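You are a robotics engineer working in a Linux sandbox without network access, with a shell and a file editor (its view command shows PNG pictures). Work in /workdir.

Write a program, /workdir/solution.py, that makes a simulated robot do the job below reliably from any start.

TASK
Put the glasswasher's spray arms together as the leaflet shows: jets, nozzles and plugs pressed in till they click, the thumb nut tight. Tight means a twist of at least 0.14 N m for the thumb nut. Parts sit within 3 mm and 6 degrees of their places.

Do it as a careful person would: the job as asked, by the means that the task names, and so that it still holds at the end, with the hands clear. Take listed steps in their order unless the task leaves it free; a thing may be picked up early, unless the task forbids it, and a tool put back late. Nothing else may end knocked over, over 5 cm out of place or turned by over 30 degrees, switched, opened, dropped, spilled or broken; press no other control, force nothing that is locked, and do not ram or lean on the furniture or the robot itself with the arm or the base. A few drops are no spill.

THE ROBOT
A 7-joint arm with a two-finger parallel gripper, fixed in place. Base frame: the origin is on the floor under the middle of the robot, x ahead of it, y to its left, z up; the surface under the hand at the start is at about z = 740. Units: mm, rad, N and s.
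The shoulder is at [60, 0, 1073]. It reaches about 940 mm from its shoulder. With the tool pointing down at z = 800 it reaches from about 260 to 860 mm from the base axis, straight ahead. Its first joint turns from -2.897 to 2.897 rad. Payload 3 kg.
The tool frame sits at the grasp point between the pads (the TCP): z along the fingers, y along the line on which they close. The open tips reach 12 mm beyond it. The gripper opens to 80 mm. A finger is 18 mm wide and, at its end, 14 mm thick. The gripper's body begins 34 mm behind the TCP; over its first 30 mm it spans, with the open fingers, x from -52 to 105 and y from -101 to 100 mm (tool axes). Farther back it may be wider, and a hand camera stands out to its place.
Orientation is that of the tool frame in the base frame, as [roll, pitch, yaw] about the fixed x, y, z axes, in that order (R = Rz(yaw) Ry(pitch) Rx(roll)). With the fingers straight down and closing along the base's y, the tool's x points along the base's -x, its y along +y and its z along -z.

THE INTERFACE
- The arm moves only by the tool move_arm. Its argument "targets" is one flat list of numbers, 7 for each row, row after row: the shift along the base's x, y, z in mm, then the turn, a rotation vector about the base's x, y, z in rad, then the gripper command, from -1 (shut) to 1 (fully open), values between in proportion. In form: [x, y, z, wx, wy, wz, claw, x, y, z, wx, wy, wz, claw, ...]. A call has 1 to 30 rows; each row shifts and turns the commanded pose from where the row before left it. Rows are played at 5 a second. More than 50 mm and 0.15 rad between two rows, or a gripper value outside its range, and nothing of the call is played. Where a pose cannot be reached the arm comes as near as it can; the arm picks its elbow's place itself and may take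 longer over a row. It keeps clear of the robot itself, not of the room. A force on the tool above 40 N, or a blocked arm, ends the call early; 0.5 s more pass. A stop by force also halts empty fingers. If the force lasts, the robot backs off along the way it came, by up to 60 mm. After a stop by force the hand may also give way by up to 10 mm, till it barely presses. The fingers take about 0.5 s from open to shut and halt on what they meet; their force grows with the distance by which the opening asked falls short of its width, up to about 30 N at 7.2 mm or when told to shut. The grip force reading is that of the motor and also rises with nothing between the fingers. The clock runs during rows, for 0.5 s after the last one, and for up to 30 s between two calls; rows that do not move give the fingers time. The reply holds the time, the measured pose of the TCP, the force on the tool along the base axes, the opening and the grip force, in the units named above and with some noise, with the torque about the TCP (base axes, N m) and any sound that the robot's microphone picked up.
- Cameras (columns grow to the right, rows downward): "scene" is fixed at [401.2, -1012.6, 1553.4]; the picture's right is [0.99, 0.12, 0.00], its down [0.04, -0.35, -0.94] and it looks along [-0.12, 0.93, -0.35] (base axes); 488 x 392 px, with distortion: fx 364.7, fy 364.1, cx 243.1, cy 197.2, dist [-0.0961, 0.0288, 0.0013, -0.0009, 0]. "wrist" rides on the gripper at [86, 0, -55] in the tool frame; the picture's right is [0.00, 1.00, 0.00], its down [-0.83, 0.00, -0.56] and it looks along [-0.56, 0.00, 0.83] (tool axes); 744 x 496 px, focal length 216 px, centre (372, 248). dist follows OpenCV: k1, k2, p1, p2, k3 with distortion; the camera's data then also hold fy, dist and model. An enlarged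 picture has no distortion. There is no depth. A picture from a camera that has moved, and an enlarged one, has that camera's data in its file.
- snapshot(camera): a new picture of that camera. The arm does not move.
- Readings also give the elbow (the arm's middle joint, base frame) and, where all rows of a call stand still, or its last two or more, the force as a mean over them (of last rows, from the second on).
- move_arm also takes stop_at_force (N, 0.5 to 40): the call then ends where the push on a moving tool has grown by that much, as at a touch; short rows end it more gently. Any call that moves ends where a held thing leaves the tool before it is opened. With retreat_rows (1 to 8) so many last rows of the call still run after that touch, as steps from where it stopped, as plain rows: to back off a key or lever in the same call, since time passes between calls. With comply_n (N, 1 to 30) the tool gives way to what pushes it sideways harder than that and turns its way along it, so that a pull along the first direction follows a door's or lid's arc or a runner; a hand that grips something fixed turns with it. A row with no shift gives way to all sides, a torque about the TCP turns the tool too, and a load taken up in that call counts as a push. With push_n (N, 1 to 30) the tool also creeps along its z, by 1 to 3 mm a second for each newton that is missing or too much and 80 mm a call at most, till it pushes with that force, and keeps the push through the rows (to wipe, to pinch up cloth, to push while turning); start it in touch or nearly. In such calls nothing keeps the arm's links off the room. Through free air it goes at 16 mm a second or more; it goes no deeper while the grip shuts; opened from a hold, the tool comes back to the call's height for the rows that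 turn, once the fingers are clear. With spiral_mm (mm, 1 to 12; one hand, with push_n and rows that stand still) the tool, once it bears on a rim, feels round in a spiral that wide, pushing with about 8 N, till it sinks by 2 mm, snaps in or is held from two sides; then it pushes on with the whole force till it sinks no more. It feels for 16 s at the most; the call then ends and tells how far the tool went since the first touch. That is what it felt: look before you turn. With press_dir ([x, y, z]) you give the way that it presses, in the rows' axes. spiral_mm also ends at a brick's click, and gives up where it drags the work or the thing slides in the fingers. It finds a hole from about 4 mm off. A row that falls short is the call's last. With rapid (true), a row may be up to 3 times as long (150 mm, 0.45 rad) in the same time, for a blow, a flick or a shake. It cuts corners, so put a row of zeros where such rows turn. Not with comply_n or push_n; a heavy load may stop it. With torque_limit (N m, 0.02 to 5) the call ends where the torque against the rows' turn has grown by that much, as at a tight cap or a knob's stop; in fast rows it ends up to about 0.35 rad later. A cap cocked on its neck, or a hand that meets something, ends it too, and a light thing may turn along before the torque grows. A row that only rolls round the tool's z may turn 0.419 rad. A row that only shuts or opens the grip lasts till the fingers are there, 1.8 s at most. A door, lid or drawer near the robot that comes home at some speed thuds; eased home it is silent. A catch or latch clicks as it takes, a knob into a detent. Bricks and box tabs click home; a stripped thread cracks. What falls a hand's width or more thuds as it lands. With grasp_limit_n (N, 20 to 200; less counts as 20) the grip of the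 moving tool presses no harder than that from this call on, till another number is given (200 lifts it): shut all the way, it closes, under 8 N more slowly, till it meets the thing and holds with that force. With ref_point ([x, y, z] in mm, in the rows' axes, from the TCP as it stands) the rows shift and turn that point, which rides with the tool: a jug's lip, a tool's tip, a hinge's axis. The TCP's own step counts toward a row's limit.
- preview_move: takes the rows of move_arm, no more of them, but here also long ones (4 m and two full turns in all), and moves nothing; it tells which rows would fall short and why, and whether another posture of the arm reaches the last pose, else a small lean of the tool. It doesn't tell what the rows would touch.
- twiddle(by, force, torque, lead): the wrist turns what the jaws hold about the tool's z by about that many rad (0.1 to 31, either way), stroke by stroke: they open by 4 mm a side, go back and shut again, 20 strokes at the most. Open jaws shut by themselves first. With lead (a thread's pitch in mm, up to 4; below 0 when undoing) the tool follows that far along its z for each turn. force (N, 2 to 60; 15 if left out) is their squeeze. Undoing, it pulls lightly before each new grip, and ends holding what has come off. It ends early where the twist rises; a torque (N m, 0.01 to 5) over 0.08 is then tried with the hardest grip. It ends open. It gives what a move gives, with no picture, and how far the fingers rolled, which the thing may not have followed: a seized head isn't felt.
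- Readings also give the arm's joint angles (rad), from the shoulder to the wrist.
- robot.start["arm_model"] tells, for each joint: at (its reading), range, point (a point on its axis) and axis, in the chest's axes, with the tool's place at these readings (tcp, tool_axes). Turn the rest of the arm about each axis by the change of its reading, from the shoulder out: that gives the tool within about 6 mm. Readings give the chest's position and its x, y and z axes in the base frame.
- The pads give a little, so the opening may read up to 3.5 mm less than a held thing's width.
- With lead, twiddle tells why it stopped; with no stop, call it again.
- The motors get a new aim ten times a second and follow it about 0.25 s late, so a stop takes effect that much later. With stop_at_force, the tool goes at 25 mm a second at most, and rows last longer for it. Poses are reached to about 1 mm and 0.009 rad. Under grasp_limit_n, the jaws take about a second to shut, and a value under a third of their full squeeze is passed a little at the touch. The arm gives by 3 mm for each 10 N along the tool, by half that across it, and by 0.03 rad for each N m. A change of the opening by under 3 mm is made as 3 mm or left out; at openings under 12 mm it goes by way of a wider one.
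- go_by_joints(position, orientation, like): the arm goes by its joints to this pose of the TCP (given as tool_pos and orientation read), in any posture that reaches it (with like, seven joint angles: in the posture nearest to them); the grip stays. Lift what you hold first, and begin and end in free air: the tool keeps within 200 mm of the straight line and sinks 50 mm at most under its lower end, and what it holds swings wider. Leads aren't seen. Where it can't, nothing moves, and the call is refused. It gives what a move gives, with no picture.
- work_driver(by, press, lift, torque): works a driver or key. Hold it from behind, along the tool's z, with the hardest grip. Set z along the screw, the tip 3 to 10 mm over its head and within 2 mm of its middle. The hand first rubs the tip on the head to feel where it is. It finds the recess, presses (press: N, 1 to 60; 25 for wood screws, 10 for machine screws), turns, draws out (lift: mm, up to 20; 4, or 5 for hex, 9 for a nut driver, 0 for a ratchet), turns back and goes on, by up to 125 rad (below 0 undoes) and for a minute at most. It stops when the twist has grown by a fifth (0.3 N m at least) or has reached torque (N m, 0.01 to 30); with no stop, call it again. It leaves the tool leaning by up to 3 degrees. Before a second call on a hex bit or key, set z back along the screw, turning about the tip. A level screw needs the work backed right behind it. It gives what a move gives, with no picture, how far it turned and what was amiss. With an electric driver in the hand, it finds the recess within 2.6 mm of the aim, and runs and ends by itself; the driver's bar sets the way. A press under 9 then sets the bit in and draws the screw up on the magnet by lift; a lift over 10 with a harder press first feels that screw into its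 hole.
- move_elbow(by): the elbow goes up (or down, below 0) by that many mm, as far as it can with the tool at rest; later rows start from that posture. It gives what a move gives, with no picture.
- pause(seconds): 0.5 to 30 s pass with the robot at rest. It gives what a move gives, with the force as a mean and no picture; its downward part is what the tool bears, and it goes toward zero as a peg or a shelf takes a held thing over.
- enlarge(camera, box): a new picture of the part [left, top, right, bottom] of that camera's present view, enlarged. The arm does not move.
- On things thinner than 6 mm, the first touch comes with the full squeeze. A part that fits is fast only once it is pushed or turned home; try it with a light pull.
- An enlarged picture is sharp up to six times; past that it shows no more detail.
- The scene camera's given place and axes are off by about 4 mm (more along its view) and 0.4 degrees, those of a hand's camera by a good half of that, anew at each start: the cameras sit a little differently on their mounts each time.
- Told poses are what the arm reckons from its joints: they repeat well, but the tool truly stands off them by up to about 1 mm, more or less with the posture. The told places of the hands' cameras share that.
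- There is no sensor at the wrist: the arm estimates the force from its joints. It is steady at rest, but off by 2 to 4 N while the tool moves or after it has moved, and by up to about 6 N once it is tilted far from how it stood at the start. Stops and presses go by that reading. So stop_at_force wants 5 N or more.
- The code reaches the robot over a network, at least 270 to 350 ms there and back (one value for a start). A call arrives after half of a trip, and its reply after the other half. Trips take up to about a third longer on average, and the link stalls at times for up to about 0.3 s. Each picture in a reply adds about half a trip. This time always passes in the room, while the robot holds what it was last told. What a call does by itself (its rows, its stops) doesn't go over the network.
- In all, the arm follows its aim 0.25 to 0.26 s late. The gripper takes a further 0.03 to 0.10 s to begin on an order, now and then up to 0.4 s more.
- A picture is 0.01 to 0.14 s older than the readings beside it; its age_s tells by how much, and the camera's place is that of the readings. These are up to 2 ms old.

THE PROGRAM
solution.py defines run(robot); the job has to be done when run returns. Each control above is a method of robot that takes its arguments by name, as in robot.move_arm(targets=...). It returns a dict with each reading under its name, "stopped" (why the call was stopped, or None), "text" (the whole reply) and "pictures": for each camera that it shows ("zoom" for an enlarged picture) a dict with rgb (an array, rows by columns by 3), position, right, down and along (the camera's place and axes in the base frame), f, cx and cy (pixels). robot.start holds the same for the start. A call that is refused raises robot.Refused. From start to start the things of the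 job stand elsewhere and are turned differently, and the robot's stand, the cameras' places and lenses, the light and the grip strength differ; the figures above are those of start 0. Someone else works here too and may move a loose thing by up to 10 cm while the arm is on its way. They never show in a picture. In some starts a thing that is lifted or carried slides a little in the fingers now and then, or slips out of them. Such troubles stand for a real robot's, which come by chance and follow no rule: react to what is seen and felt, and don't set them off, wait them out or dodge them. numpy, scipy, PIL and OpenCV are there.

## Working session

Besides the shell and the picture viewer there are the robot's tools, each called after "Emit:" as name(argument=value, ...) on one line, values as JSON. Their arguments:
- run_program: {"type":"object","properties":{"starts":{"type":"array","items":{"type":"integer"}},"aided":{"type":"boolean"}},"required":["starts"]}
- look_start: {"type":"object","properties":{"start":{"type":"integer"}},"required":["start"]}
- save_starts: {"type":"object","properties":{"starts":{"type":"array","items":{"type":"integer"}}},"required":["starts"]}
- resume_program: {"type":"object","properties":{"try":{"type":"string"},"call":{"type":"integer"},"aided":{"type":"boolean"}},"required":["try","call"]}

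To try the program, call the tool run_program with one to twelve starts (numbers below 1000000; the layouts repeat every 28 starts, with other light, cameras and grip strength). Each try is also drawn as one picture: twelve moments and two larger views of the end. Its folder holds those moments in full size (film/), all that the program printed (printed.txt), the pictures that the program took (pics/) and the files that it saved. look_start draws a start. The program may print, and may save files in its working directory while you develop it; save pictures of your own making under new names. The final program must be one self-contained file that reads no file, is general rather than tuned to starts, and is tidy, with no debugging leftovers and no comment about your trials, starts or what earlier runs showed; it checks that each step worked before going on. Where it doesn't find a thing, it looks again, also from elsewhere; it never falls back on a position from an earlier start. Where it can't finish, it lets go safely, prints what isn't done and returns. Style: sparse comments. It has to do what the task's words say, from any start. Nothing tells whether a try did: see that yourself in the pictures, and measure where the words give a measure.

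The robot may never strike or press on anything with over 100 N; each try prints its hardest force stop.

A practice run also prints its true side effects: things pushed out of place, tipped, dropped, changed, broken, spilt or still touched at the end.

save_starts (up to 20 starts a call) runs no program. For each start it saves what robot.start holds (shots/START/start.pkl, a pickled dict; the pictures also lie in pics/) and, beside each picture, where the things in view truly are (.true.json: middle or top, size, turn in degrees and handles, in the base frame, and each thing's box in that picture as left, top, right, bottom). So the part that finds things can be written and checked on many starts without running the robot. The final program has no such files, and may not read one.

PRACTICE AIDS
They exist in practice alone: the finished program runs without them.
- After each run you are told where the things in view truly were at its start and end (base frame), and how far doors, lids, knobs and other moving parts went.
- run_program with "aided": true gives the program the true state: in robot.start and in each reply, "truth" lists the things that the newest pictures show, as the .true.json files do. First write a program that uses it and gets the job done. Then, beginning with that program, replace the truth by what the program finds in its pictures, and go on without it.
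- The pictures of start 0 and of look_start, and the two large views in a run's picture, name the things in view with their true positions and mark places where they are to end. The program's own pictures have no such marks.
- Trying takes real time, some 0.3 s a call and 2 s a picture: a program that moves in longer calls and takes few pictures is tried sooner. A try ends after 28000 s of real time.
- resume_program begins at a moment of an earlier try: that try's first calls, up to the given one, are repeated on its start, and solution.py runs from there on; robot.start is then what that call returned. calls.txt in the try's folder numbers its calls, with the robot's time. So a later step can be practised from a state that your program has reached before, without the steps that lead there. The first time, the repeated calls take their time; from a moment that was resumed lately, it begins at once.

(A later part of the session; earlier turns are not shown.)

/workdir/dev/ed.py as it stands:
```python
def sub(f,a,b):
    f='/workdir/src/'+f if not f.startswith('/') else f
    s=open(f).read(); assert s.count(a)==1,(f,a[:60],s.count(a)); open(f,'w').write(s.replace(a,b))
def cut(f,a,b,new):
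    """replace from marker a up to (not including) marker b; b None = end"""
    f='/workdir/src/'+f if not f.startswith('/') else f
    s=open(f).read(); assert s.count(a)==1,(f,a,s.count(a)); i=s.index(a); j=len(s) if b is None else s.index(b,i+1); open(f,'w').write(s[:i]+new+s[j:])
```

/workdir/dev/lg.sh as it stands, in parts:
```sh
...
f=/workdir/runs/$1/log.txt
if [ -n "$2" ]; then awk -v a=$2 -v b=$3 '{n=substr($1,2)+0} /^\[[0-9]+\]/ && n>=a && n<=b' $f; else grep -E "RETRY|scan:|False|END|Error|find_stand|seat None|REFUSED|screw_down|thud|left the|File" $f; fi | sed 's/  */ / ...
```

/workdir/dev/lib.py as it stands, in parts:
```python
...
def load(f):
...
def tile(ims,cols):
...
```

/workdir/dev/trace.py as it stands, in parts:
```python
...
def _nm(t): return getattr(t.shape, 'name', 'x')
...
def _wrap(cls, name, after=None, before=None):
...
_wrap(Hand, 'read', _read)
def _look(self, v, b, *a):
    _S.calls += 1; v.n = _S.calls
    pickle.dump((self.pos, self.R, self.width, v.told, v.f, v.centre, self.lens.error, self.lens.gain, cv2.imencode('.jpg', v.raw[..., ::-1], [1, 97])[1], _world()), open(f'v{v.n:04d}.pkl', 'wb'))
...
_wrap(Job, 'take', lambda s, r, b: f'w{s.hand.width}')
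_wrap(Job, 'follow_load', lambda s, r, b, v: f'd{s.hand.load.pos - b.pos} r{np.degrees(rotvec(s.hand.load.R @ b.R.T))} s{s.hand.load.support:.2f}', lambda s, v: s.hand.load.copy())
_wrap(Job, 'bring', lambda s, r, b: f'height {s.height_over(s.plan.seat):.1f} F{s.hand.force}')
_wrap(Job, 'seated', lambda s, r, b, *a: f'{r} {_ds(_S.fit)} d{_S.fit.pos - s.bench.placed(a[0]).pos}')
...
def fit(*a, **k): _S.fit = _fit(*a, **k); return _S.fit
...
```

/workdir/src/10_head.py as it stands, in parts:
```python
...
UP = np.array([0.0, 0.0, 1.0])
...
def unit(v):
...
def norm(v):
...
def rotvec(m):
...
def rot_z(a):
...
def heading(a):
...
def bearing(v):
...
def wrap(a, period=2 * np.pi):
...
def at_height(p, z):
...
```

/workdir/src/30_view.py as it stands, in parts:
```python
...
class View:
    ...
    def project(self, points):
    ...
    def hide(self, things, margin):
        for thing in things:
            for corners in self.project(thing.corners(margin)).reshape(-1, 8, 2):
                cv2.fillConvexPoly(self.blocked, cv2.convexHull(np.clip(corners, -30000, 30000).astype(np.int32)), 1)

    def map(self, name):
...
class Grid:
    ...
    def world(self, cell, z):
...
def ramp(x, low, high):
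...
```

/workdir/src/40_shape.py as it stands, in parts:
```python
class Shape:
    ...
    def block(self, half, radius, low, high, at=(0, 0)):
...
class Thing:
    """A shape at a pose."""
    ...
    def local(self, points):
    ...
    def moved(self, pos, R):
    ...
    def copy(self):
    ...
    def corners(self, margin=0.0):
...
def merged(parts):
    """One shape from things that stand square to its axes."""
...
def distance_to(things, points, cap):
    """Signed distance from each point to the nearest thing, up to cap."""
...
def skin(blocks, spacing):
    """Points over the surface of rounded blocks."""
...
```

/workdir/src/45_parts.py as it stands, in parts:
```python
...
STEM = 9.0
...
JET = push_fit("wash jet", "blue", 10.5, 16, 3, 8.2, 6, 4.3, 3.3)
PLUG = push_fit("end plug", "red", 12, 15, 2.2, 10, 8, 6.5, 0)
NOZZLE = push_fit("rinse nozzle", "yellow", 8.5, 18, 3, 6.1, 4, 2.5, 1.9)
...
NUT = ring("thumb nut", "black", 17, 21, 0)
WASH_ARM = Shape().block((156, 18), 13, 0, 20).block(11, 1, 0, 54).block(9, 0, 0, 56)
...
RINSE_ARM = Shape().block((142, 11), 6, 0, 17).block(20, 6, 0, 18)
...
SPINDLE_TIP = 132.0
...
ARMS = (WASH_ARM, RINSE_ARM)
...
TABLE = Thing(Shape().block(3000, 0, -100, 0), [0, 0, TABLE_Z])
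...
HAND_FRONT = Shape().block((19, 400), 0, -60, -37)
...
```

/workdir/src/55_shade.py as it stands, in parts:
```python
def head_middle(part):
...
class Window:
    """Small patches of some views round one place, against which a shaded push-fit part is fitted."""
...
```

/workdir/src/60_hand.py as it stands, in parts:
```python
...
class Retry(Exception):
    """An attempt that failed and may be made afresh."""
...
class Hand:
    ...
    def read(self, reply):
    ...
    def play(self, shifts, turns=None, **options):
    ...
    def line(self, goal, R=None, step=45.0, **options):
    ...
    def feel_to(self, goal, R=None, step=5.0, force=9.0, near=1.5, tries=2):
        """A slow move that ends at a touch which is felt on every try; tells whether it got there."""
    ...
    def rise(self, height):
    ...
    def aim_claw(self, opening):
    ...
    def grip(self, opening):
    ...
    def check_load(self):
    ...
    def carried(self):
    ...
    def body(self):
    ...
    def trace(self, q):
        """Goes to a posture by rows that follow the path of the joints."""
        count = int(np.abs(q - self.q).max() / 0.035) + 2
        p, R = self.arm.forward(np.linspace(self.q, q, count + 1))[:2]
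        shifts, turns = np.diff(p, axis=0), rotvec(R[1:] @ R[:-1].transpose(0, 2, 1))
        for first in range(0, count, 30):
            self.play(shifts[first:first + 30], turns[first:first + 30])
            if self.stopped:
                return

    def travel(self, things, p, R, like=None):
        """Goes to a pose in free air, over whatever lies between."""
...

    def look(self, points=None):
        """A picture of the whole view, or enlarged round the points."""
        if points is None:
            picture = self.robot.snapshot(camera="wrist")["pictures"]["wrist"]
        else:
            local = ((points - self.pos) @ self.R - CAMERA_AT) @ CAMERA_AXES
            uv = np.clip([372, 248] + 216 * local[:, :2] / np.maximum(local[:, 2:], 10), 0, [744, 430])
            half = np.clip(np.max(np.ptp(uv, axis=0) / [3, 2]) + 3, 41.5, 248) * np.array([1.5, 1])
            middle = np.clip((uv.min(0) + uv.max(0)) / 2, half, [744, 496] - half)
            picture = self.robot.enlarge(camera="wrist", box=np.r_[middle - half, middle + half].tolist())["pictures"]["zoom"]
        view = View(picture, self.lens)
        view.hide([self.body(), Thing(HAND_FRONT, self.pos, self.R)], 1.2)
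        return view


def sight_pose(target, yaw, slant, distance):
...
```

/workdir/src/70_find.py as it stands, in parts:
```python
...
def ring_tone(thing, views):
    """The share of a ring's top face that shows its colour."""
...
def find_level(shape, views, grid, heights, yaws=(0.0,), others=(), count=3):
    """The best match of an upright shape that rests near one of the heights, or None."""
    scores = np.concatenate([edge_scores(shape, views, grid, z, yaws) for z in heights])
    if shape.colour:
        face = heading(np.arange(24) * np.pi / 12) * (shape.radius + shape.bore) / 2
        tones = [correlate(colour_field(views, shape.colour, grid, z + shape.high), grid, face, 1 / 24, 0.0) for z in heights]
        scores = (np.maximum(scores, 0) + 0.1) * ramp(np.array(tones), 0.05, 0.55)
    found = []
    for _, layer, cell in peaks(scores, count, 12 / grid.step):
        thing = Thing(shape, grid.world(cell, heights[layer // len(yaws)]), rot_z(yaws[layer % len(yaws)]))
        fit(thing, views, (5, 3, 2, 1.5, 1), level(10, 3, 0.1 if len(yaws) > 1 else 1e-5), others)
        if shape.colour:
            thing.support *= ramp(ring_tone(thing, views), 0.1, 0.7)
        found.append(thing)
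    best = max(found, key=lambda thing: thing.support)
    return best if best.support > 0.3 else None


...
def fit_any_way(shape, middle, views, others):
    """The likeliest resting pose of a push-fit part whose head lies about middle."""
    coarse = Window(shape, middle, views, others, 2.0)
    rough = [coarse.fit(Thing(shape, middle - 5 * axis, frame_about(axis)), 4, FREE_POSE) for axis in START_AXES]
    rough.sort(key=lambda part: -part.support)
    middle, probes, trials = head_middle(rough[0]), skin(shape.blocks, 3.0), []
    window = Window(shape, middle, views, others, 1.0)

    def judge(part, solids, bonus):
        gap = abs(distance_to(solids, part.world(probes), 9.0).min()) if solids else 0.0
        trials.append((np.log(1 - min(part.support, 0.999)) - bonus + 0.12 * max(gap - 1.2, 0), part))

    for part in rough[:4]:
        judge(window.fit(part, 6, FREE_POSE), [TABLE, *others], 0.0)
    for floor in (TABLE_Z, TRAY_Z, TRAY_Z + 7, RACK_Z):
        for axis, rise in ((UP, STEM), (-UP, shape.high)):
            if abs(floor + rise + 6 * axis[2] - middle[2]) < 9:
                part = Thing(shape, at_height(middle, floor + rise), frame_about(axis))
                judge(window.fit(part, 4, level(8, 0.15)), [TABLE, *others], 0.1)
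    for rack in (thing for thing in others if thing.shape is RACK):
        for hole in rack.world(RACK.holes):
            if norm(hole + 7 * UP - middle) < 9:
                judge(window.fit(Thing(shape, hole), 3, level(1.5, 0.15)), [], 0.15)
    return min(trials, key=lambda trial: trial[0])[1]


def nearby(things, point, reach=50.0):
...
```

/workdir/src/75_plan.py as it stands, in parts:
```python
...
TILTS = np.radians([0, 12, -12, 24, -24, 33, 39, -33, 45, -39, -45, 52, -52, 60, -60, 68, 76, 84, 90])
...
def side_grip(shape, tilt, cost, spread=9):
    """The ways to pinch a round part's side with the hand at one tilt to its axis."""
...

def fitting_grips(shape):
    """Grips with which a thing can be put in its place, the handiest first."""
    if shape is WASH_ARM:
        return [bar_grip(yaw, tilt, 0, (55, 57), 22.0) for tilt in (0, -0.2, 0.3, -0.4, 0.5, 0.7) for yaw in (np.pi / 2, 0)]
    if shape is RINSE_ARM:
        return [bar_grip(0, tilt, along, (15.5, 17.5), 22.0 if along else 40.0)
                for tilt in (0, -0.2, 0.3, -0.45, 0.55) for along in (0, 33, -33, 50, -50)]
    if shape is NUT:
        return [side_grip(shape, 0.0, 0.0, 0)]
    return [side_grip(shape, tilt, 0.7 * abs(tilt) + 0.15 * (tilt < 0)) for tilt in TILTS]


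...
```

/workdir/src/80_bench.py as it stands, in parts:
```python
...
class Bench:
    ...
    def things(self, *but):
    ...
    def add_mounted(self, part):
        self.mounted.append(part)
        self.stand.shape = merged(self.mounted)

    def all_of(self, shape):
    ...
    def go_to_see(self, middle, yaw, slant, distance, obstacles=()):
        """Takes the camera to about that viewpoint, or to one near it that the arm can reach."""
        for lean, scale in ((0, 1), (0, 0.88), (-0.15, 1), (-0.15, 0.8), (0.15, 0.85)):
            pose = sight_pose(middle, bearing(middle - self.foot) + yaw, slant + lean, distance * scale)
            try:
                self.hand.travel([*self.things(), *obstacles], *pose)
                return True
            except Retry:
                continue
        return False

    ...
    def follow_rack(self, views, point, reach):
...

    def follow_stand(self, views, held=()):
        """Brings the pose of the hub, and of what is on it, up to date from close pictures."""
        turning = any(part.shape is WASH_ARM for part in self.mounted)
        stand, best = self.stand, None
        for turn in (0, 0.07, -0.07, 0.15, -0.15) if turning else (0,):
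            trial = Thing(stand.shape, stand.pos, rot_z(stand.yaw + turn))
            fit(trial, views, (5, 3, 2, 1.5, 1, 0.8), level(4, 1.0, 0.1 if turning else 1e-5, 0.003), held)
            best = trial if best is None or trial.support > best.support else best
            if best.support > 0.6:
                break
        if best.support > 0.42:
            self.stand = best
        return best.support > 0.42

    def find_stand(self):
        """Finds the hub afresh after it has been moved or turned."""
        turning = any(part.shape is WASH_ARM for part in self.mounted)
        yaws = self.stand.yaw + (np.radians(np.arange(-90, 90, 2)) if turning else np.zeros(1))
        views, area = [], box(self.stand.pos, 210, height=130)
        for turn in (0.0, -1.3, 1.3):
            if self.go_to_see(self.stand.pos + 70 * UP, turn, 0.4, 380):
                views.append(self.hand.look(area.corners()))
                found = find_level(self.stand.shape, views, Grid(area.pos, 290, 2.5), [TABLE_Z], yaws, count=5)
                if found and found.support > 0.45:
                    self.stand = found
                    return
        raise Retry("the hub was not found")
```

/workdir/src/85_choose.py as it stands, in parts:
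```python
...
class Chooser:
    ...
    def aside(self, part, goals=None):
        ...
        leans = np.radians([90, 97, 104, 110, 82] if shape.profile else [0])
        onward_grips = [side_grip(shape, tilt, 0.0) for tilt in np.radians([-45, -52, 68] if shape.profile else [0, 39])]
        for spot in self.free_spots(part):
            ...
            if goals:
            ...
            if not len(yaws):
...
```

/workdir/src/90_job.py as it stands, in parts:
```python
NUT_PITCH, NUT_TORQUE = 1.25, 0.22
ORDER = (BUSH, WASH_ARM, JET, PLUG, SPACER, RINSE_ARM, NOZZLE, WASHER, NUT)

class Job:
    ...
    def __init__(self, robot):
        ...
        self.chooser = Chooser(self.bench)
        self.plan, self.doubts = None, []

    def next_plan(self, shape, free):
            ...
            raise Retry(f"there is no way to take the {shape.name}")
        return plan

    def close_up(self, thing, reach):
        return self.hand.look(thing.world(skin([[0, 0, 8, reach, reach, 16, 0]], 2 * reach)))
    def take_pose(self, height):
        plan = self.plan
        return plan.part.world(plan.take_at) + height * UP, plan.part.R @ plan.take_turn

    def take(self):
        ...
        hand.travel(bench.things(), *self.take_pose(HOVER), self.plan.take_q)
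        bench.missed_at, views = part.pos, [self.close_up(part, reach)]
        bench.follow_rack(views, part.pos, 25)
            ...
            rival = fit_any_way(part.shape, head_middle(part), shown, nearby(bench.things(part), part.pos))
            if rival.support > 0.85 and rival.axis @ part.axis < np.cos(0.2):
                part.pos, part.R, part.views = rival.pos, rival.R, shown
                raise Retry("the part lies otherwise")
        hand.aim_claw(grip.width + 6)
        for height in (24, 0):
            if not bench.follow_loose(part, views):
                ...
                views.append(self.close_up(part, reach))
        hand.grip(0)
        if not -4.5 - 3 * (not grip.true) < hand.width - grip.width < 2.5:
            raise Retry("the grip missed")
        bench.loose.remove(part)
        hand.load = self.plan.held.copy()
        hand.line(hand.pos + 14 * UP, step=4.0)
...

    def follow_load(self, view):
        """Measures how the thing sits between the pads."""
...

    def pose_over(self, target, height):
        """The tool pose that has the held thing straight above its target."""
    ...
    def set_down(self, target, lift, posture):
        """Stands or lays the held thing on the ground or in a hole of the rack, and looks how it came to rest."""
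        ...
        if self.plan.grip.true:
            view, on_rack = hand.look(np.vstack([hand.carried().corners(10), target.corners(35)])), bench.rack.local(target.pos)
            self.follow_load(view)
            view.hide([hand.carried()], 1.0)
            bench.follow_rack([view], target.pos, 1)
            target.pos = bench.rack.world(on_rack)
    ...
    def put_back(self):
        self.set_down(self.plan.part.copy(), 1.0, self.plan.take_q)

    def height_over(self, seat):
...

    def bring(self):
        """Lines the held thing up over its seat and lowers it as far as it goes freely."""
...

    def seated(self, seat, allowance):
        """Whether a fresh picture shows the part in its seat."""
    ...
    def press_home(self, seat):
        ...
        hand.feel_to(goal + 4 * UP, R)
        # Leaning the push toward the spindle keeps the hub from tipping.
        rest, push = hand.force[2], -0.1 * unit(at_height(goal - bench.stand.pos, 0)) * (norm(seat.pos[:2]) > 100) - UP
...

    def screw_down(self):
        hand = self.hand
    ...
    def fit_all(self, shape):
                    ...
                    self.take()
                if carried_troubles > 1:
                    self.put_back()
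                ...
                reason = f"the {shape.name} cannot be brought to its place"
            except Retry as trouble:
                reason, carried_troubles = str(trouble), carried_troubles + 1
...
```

```bash
cd /workdir; cp -r src /tmp/src_022; cat > /tmp/e.py <<'EOF'
exec(open('/workdir/dev/ed.py').read())
sub('30_view.py','''            for corners in self.project(thing.corners(margin)).reshape(-1, 8, 2):
                cv2.fillConvexPoly(self.blocked, cv2.convexHull(np.clip(corners, -30000, 30000).astype(np.int32)), 1)
''','''            for block in thing.shape.blocks + margin * np.array([0, 0, 0, 1, 1, 1, 0]):
                outline = self.project(thing.world(skin([block], 6.0 if block[6] else 1000.0)))
                cv2.fillConvexPoly(self.blocked, cv2.convexHull(np.clip(outline, -30000, 30000).astype(np.int32)), 1)
''')
sub('60_hand.py','''    def look(self, points=None):
        """A picture of the whole view, or enlarged round the points."""''','''    def look(self, points=None, at_load=False):
        """A picture of the whole view, or enlarged round the points; what the hand hides is masked."""''')
sub('60_hand.py','''        view.hide([self.body(), Thing(HAND_FRONT, self.pos, self.R)], 1.2)
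''','''        view.hide([self.body(), Thing(HAND_FRONT, self.pos, self.R)], 1.2)
        if self.load and not at_load:
            view.hide([self.carried()], 2.0)
''')
sub('60_hand.py','.max() / 0.035) + 2','.max() / 0.025) + 2')
sub('70_find.py','''            thing.support *= ramp(ring_tone(thing, views), 0.1, 0.7)
''','''            gap = distance_to(others, thing.world(skin(shape.blocks, 6.0)), 9.0).min()
            thing.support *= ramp(ring_tone(thing, views), 0.1, 0.7) * (-7 < gap < 6)
''')
sub('70_find.py','[TABLE, *others], 0.1)','[TABLE, *others], 0.45)')
sub('70_find.py','[], 0.15)','[], 0.5)')
sub('75_plan.py','''    return [side_grip(shape, tilt, 0.7 * abs(tilt) + 0.15 * (tilt < 0)) for tilt in TILTS]
''','''    return sorted((side_grip(shape, tilt, tilt_cost(tilt)) for tilt in TILTS), key=lambda grip: grip.cost)
''')
sub('75_plan.py','''def fitting_grips(shape):''','''def tilt_cost(tilt):
    """A lowered camera sees the seat edge-on, so such tilts are dear."""
    return 0.7 * abs(tilt) + 0.15 * (tilt < 0) + 4.5 * max(-tilt - 0.35, 0)


def fitting_grips(shape):''')
sub('85_choose.py','''[side_grip(shape, tilt, 0.0) for tilt in np.radians([-45, -52, 68] if shape.profile else [0, 39])]''',
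 '''[side_grip(shape, tilt, tilt_cost(tilt) - 0.9 * bool(shape.profile))
                        for tilt in np.radians([76, 68, -45] if shape.profile else [0, 39])]''')
sub('80_bench.py','''        self.stand.shape = merged(self.mounted)
''','''        # The two arms have play between them, so only the upper one is followed.
        below = (WASH_ARM, JET, PLUG) if any(part.shape is RINSE_ARM for part in self.mounted) else ()
        self.stand.shape = merged([part for part in self.mounted if part.shape not in below])
''')
sub('80_bench.py','def follow_stand(self, views, held=()):','def follow_stand(self, views, others=()):')
sub('80_bench.py','0.1 if turning else 1e-5, 0.003), held)','0.1 if turning else 1e-5, 0.003), others)')
sub('80_bench.py','''        for turn in (0.0, -1.3, 1.3):
            if self.go_to_see(self.stand.pos + 70 * UP, turn, 0.4, 380):''','''        for turn in (0.0, -1.3, 1.3):
            aside = 140 * heading(bearing(area.pos - self.foot) + turn + np.pi / 2) * bool(self.hand.load)
            if self.go_to_see(area.pos + aside + 70 * UP, turn, 0.4, 380):''')

f='90_job.py'
sub(f,'''ORDER = (''','''NUDGES = ((0, 0), (2.5, 0), (-2.5, 0), (0, 2.2), (0, -2.2), (5, 0), (-5, 0))
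ORDER = (''')
sub(f,'self.plan, self.doubts = None, []','self.plan, self.gripped, self.doubts = None, None, []')
sub(f,'''        bench.missed_at, views =''','''        hand.grip(grip.width + 6)
        bench.missed_at, views =''')
sub(f,'np.cos(0.2)','np.cos(0.12)')
sub(f,'''        hand.aim_claw(grip.width + 6)
''','')
sub(f,'''        hand.grip(0)
''','''        self.gripped = self.plan.held.copy()
        self.gripped.pos += (self.take_pose(0)[0] - hand.pos) @ hand.R * [1, 0, 1]
        hand.grip(0)
''')
sub(f,'hand.load = self.plan.held.copy()','hand.load = self.gripped')
cut(f,'    def follow_load(self, view):','    def pose_over(','''    def look_past_load(self, points):
        """Measures how the thing sits between the pads, and gives the picture with the thing masked."""
        hand, trials = self.hand, []
        hand.check_load()
        view = hand.look(np.vstack([points, hand.carried().corners(8)]), at_load=True)
        start, others = self.gripped.moved(hand.pos, hand.R), nearby(self.bench.things(), hand.pos, 120)
        shape, side = start.shape, hand.R[:, 1]
        across = unit(np.cross(start.pos - view.eye, side))
        window = shape.profile and Window(shape, head_middle(hand.carried()), [view], others, 0.6)
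        for slide, turn in ((0, 0.005), (0, 0.08), (2.5, 0.08), (5, 0.08), (8, 0.08), (12, 0.08))[shape.profile or shape in ARMS and 1 or 0:]:
            trial = Thing(shape, start.pos - slide * UP, start.R)
            if window:
                window.fit(trial, 8, [0.7, 1.0, 2.0, 0.005, turn, 0.005], np.column_stack([np.cross(side, across), side, across]))
            else:
                fit(trial, [view], (4, 2.5, 1.5, 1, 0.8), [2.5, 1.0, 2.5, 0.005, turn, 0.005], axes=hand.R)
            stray = abs((trial.pos + slide * UP - start.pos) @ across) if window else 0.0
            trials.append((trial.support - 0.03 * max(stray - 1.2, 0) - 0.004 * len(trials), trial))
            if trial.support > (0.85 if window else 0.7) and stray < 1.2:
                break
        best = max(trials, key=lambda trial: trial[0])[1]
        if best.support > (0.7 if window else 0.4):
            hand.load = Thing(shape, (best.pos - hand.pos) @ hand.R, hand.R.T @ best.R)
            hand.load.support = best.support
        view.hide([hand.carried()], 1.0)
        return view

'''.replace('[shape.profile or shape in ARMS and 1 or 0:]','[bool(window or shape in ARMS):]'))
cut(f,'            view, on_rack = hand.look(','            bench.follow_rack([view], target.pos, 1)','''            view, on_rack = self.look_past_load(target.corners(35)), bench.rack.local(target.pos)
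''')
sub(f,'''        self.set_down(self.plan.part.copy(), 1.0, self.plan.take_q)
''','''        plan = self.plan
        self.set_down(Thing(plan.part.shape, plan.part.pos, self.take_pose(0)[1] @ plan.held.R), 1.0, plan.take_q)
''')
cut(f,'    def bring(self):','    def seated(','''    def seat_pose(self, height, nudge=(0, 0)):
        """The tool pose that has the held thing that high over its seat."""
        stand, plan = self.bench.stand, self.plan
        turned = stand.R @ rot_z(wrap(plan.stand_yaw - stand.yaw) * 0).T
        p, R = self.pose_over(Thing(plan.seat.shape, stand.world(plan.seat.pos), stand.R @ plan.spin), height)
        side = unit(at_height(R[:, 1], 0))
        return p + nudge[0] * np.cross(UP, side) + nudge[1] * side, R

    def look_at_seat(self, earlier=()):
        bench, shape = self.bench, self.plan.seat.shape
        reach = 48 if shape.profile else 150 if shape in ARMS else 75
        view = self.look_past_load(bench.stand.world(self.plan.seat.pos + skin([[0, 0, 0, reach, reach, 10, 0]], 2 * reach)))
        if not bench.follow_stand([*earlier, view]):
            self.hand.rise(40)
            bench.find_stand()
            raise Retry("the hub was moved")
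        return view

    def lower_in(self, entry, nudge):
        """Lowers the held thing from just over its seat; tells whether it went in."""
        hand, plan, seat = self.hand, self.plan, self.plan.seat
        hand.line(*self.seat_pose(entry + 2.5, nudge), step=2.0)
        if seat.shape is NUT:
            hand.feel_to(*self.seat_pose(entry - 4, nudge), step=1.0, force=6.0)
            return self.height_over(seat) < entry - 2
        if seat.shape.profile:
            # The rinse arm rocks on the sleeve, so a miss is felt only well below the seat.
            rock = 0.05 * norm(seat.pos[:2]) * (seat.shape is NOZZLE)
            hand.feel_to(*self.seat_pose(plan.lift - rock, nudge), step=1.5, force=8.0)
            inside = self.height_over(seat) < max(plan.lift + 1.7, 4.0) - rock
            if inside and rock:
                hand.line(*self.seat_pose(plan.lift, nudge), step=1.5)
            return inside
        if hand.feel_to(*self.seat_pose(entry - 7, nudge), step=1.5, near=3.0, tries=1):
            hand.feel_to(*self.seat_pose(plan.lift), step=3.0, force=12.0)
        return self.height_over(seat) < max(plan.lift + 2.5, 5.0)

    def bring(self):
        """Lines the held thing up over its seat and lowers it in, feeling round after a miss."""
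        hand, seat, nudges = self.hand, self.plan.seat, list(NUDGES)
        entry = STEM if seat.shape.profile else SPINDLE_TIP - seat.pos[2]
        p, R = self.seat_pose(entry + 40)
        hand.travel(self.bench.things(), p + 70 * R[:, 1] * (seat.shape in ARMS), R, self.plan.put_q)
        first = self.look_at_seat()
        hand.line(*self.seat_pose(entry + 25), step=12.0)
        for _ in range(len(nudges)):
            hand.feel_to(*self.seat_pose(entry + 5))
            self.look_at_seat([first])
            p, R = self.seat_pose(entry + 5)
            if norm(p - hand.pos) > 3 or norm(rotvec(R @ hand.R.T)) > 0.06:
                continue
            inside = self.lower_in(entry, nudges.pop(0))
            hand.check_load()
            if inside:
                return
            hand.line(hand.pos + (entry + 5 - self.height_over(seat)) * UP, step=5.0)
        hand.rise(40)
        raise Retry(f"the {seat.shape.name} does not go into its place")

'''.replace('''        turned = stand.R @ rot_z(wrap(plan.stand_yaw - stand.yaw) * 0).T
''',''))
sub(f,'''        return plan

    def close_up''','''        plan.spin = bench.stand.R.T @ plan.target.R
        return plan

    def close_up''')
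cut(f,'        # Leaning the push toward','    def screw_down(','''        rest, radius = hand.force, norm(seat.pos[:2])
        outward, floor = unit(at_height(goal - bench.stand.pos, 0)), goal[2] - 8 - 0.16 * radius * (seat.shape is NOZZLE)
        hand.line(goal, R, step=1.5)
        while hand.clicks == clicks and not hand.stopped and hand.force[2] - rest[2] < 30 and hand.pos[2] > floor:
            # The push gives way sideways, and leans toward the spindle so that the hub does not tip.
            felt = hand.force - rest
            give = 0.05 * (at_height(felt, 0) - 0.15 * felt[2] * outward * (radius > 100))
            hand.play(np.tile(give - UP * (1.0 if felt[2] > 8 else 1.5), (2, 1)))
        hand.line(at_height(hand.pos, goal[2] + 4), step=3.0)
        hand.rise(40)

''')
sub(f,'if carried_troubles > 1:','if carried_troubles % 3 == 2:')
sub(f,'except Retry as trouble:','except (Retry, hand.robot.Refused) as trouble:')
sub(f,'''            except Retry:
                hand.feel_to(at_height''','''            except (Retry, hand.robot.Refused):
                hand.feel_to(at_height''')
t='/workdir/dev/trace.py'
sub(t,"_wrap(Job, 'follow_load', lambda s, r, b, v: f'd{s.hand.load.pos - b.pos} r{np.degrees(rotvec(s.hand.load.R @ b.R.T))} s{s.hand.load.support:.2f}', lambda s, v: s.hand.load.copy())",
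 "_wrap(Job, 'look_past_load', lambda s, r, b, v: f'd{s.hand.load.pos - s.gripped.pos} r{np.degrees(rotvec(s.hand.load.R @ s.gripped.R.T))[1]:.1f} s{s.hand.load.support:.2f}')\n_wrap(Job, 'lower_in', lambda s, r, b, e, n: f'{r} {n} height {s.height_over(s.plan.seat):.1f} F{s.hand.force}')\n_wrap(Job, 'press_home', lambda s, r, b, seat: f'{s.hand.clicks > b} {_nm(seat)} {seat.pos[:2].round(0)}', lambda s, seat: s.hand.clicks)")
sub(t,"_wrap(Job, 'bring', lambda s, r, b: f'height {s.height_over(s.plan.seat):.1f} F{s.hand.force}')","_wrap(Job, 'bring')")
sub(t,"def _look(self, v, b, *a):","def _look(self, v, b, *a, **k):")
EOF
python3 /tmp/e.py && sed -i 's/s\/follow_\/\/;/s\/follow_\/\/; s\/look_past_\/\/;/' dev/lg.sh && dev/build.sh; cat dev/s1.py | head -30; export OMP_NUM_THREADS=1; (python3 dev/s1.py 021_start{28,31,32,33,34} > /tmp/o1 &  python3 dev/s1.py 021_start{35,36,37,38,39} 022_start30 > /tmp/o2; wait); cut -c1-250 /tmp/o1 /tmp/o2
```

```text
import sys; sys.path.insert(0,'/workdir/dev')
from lib import *
def setup(d):
    W=pickle.load(open(f'/workdir/runs/{d}/world.pkl','rb')); n=int(d.split('start')[1]); J=job_from(W,n); B=J.bench
    ns=[k for k in shots(d)]; vs=[]
    for k in ns:
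        Jk,v=moment(d,k)
        if Jk.bench.rack is None and Jk.bench.stand is not None:
            v.lens=J.hand.lens; v.mount(J.hand.lens.error); v.n=k; vs.append(v)
    return J,vs,n
def ds(t): return f"{t.shape.name.split()[1]} {t.pos.round(0)} t{np.degrees(np.arccos(np.clip(t.axis[2], -1, 1))):.0f} s{t.support:.2f}"
def check(B,n):
    T=[t for t in truth(n)]; out=[]
    for t in T:
        sh=SH.get(t['name'])
        if sh is None or sh in ARMS or sh is HUB: continue
        c=np.array(t['centre']); m=[(norm(p.world((sh.low+sh.high)/2*UP)-c),p) for p in B.loose if p.shape is sh]
        dist,p=min(m,key=lambda x:x[0]) if m else (999,None)
        if dist>4.5: out.append(f"MISS {t['name']} {c} near {ds(p) if dist<30 else None}")
    return out
if __name__=='__main__':
  for d in sys.argv[1:]:
    J,vs,n=setup(d); B=J.bench; t0=time.time(); B.loose=[t for t in B.loose if t.shape in ARMS]
    B.gather(vs,box(B.trays[0].pos,(290,320),B.trays[0].yaw),[s for s in KIT if s not in ARMS])
    print(d,len(vs),f'{time.time()-t0:.0f}s','missing',[(s.name,B.missing(s)) for s in KIT if B.missing(s)],check(B,n),'weak',[ds(t) for t in B.loose if t.shape not in ARMS and t.support<(.88 if t.shape.profile else .6)],flush=True)
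021_start28 6 47s missing [] [] weak []
021_start31 6 28s missing [] [] weak []
021_start32 6 27s missing [] [] weak []
021_start33 6 20s missing [] [] weak []
021_start34 6 24s missing [] [] weak []
021_start35 6 39s missing [] [] weak ['jet [261. 402. 751.] t89 s0.88']
021_start36 6 23s missing [] [] weak []
021_start37 6 25s missing [] [] weak []
021_start38 6 21s missing [] [] weak []
021_start39 6 25s missing [] [] weak []
022_start30 6 39s missing [] [] weak ['jet [215. 481. 758.] t0 s0.86', 'jet [175. 575. 757.] t0 s0.86', 'jet [356. 511. 752.] t0 s0.78', 'nozzle [242. 444. 754.] t87 s0.87', 'nozzle [208. 441. 754.] t84 s0.86']
```

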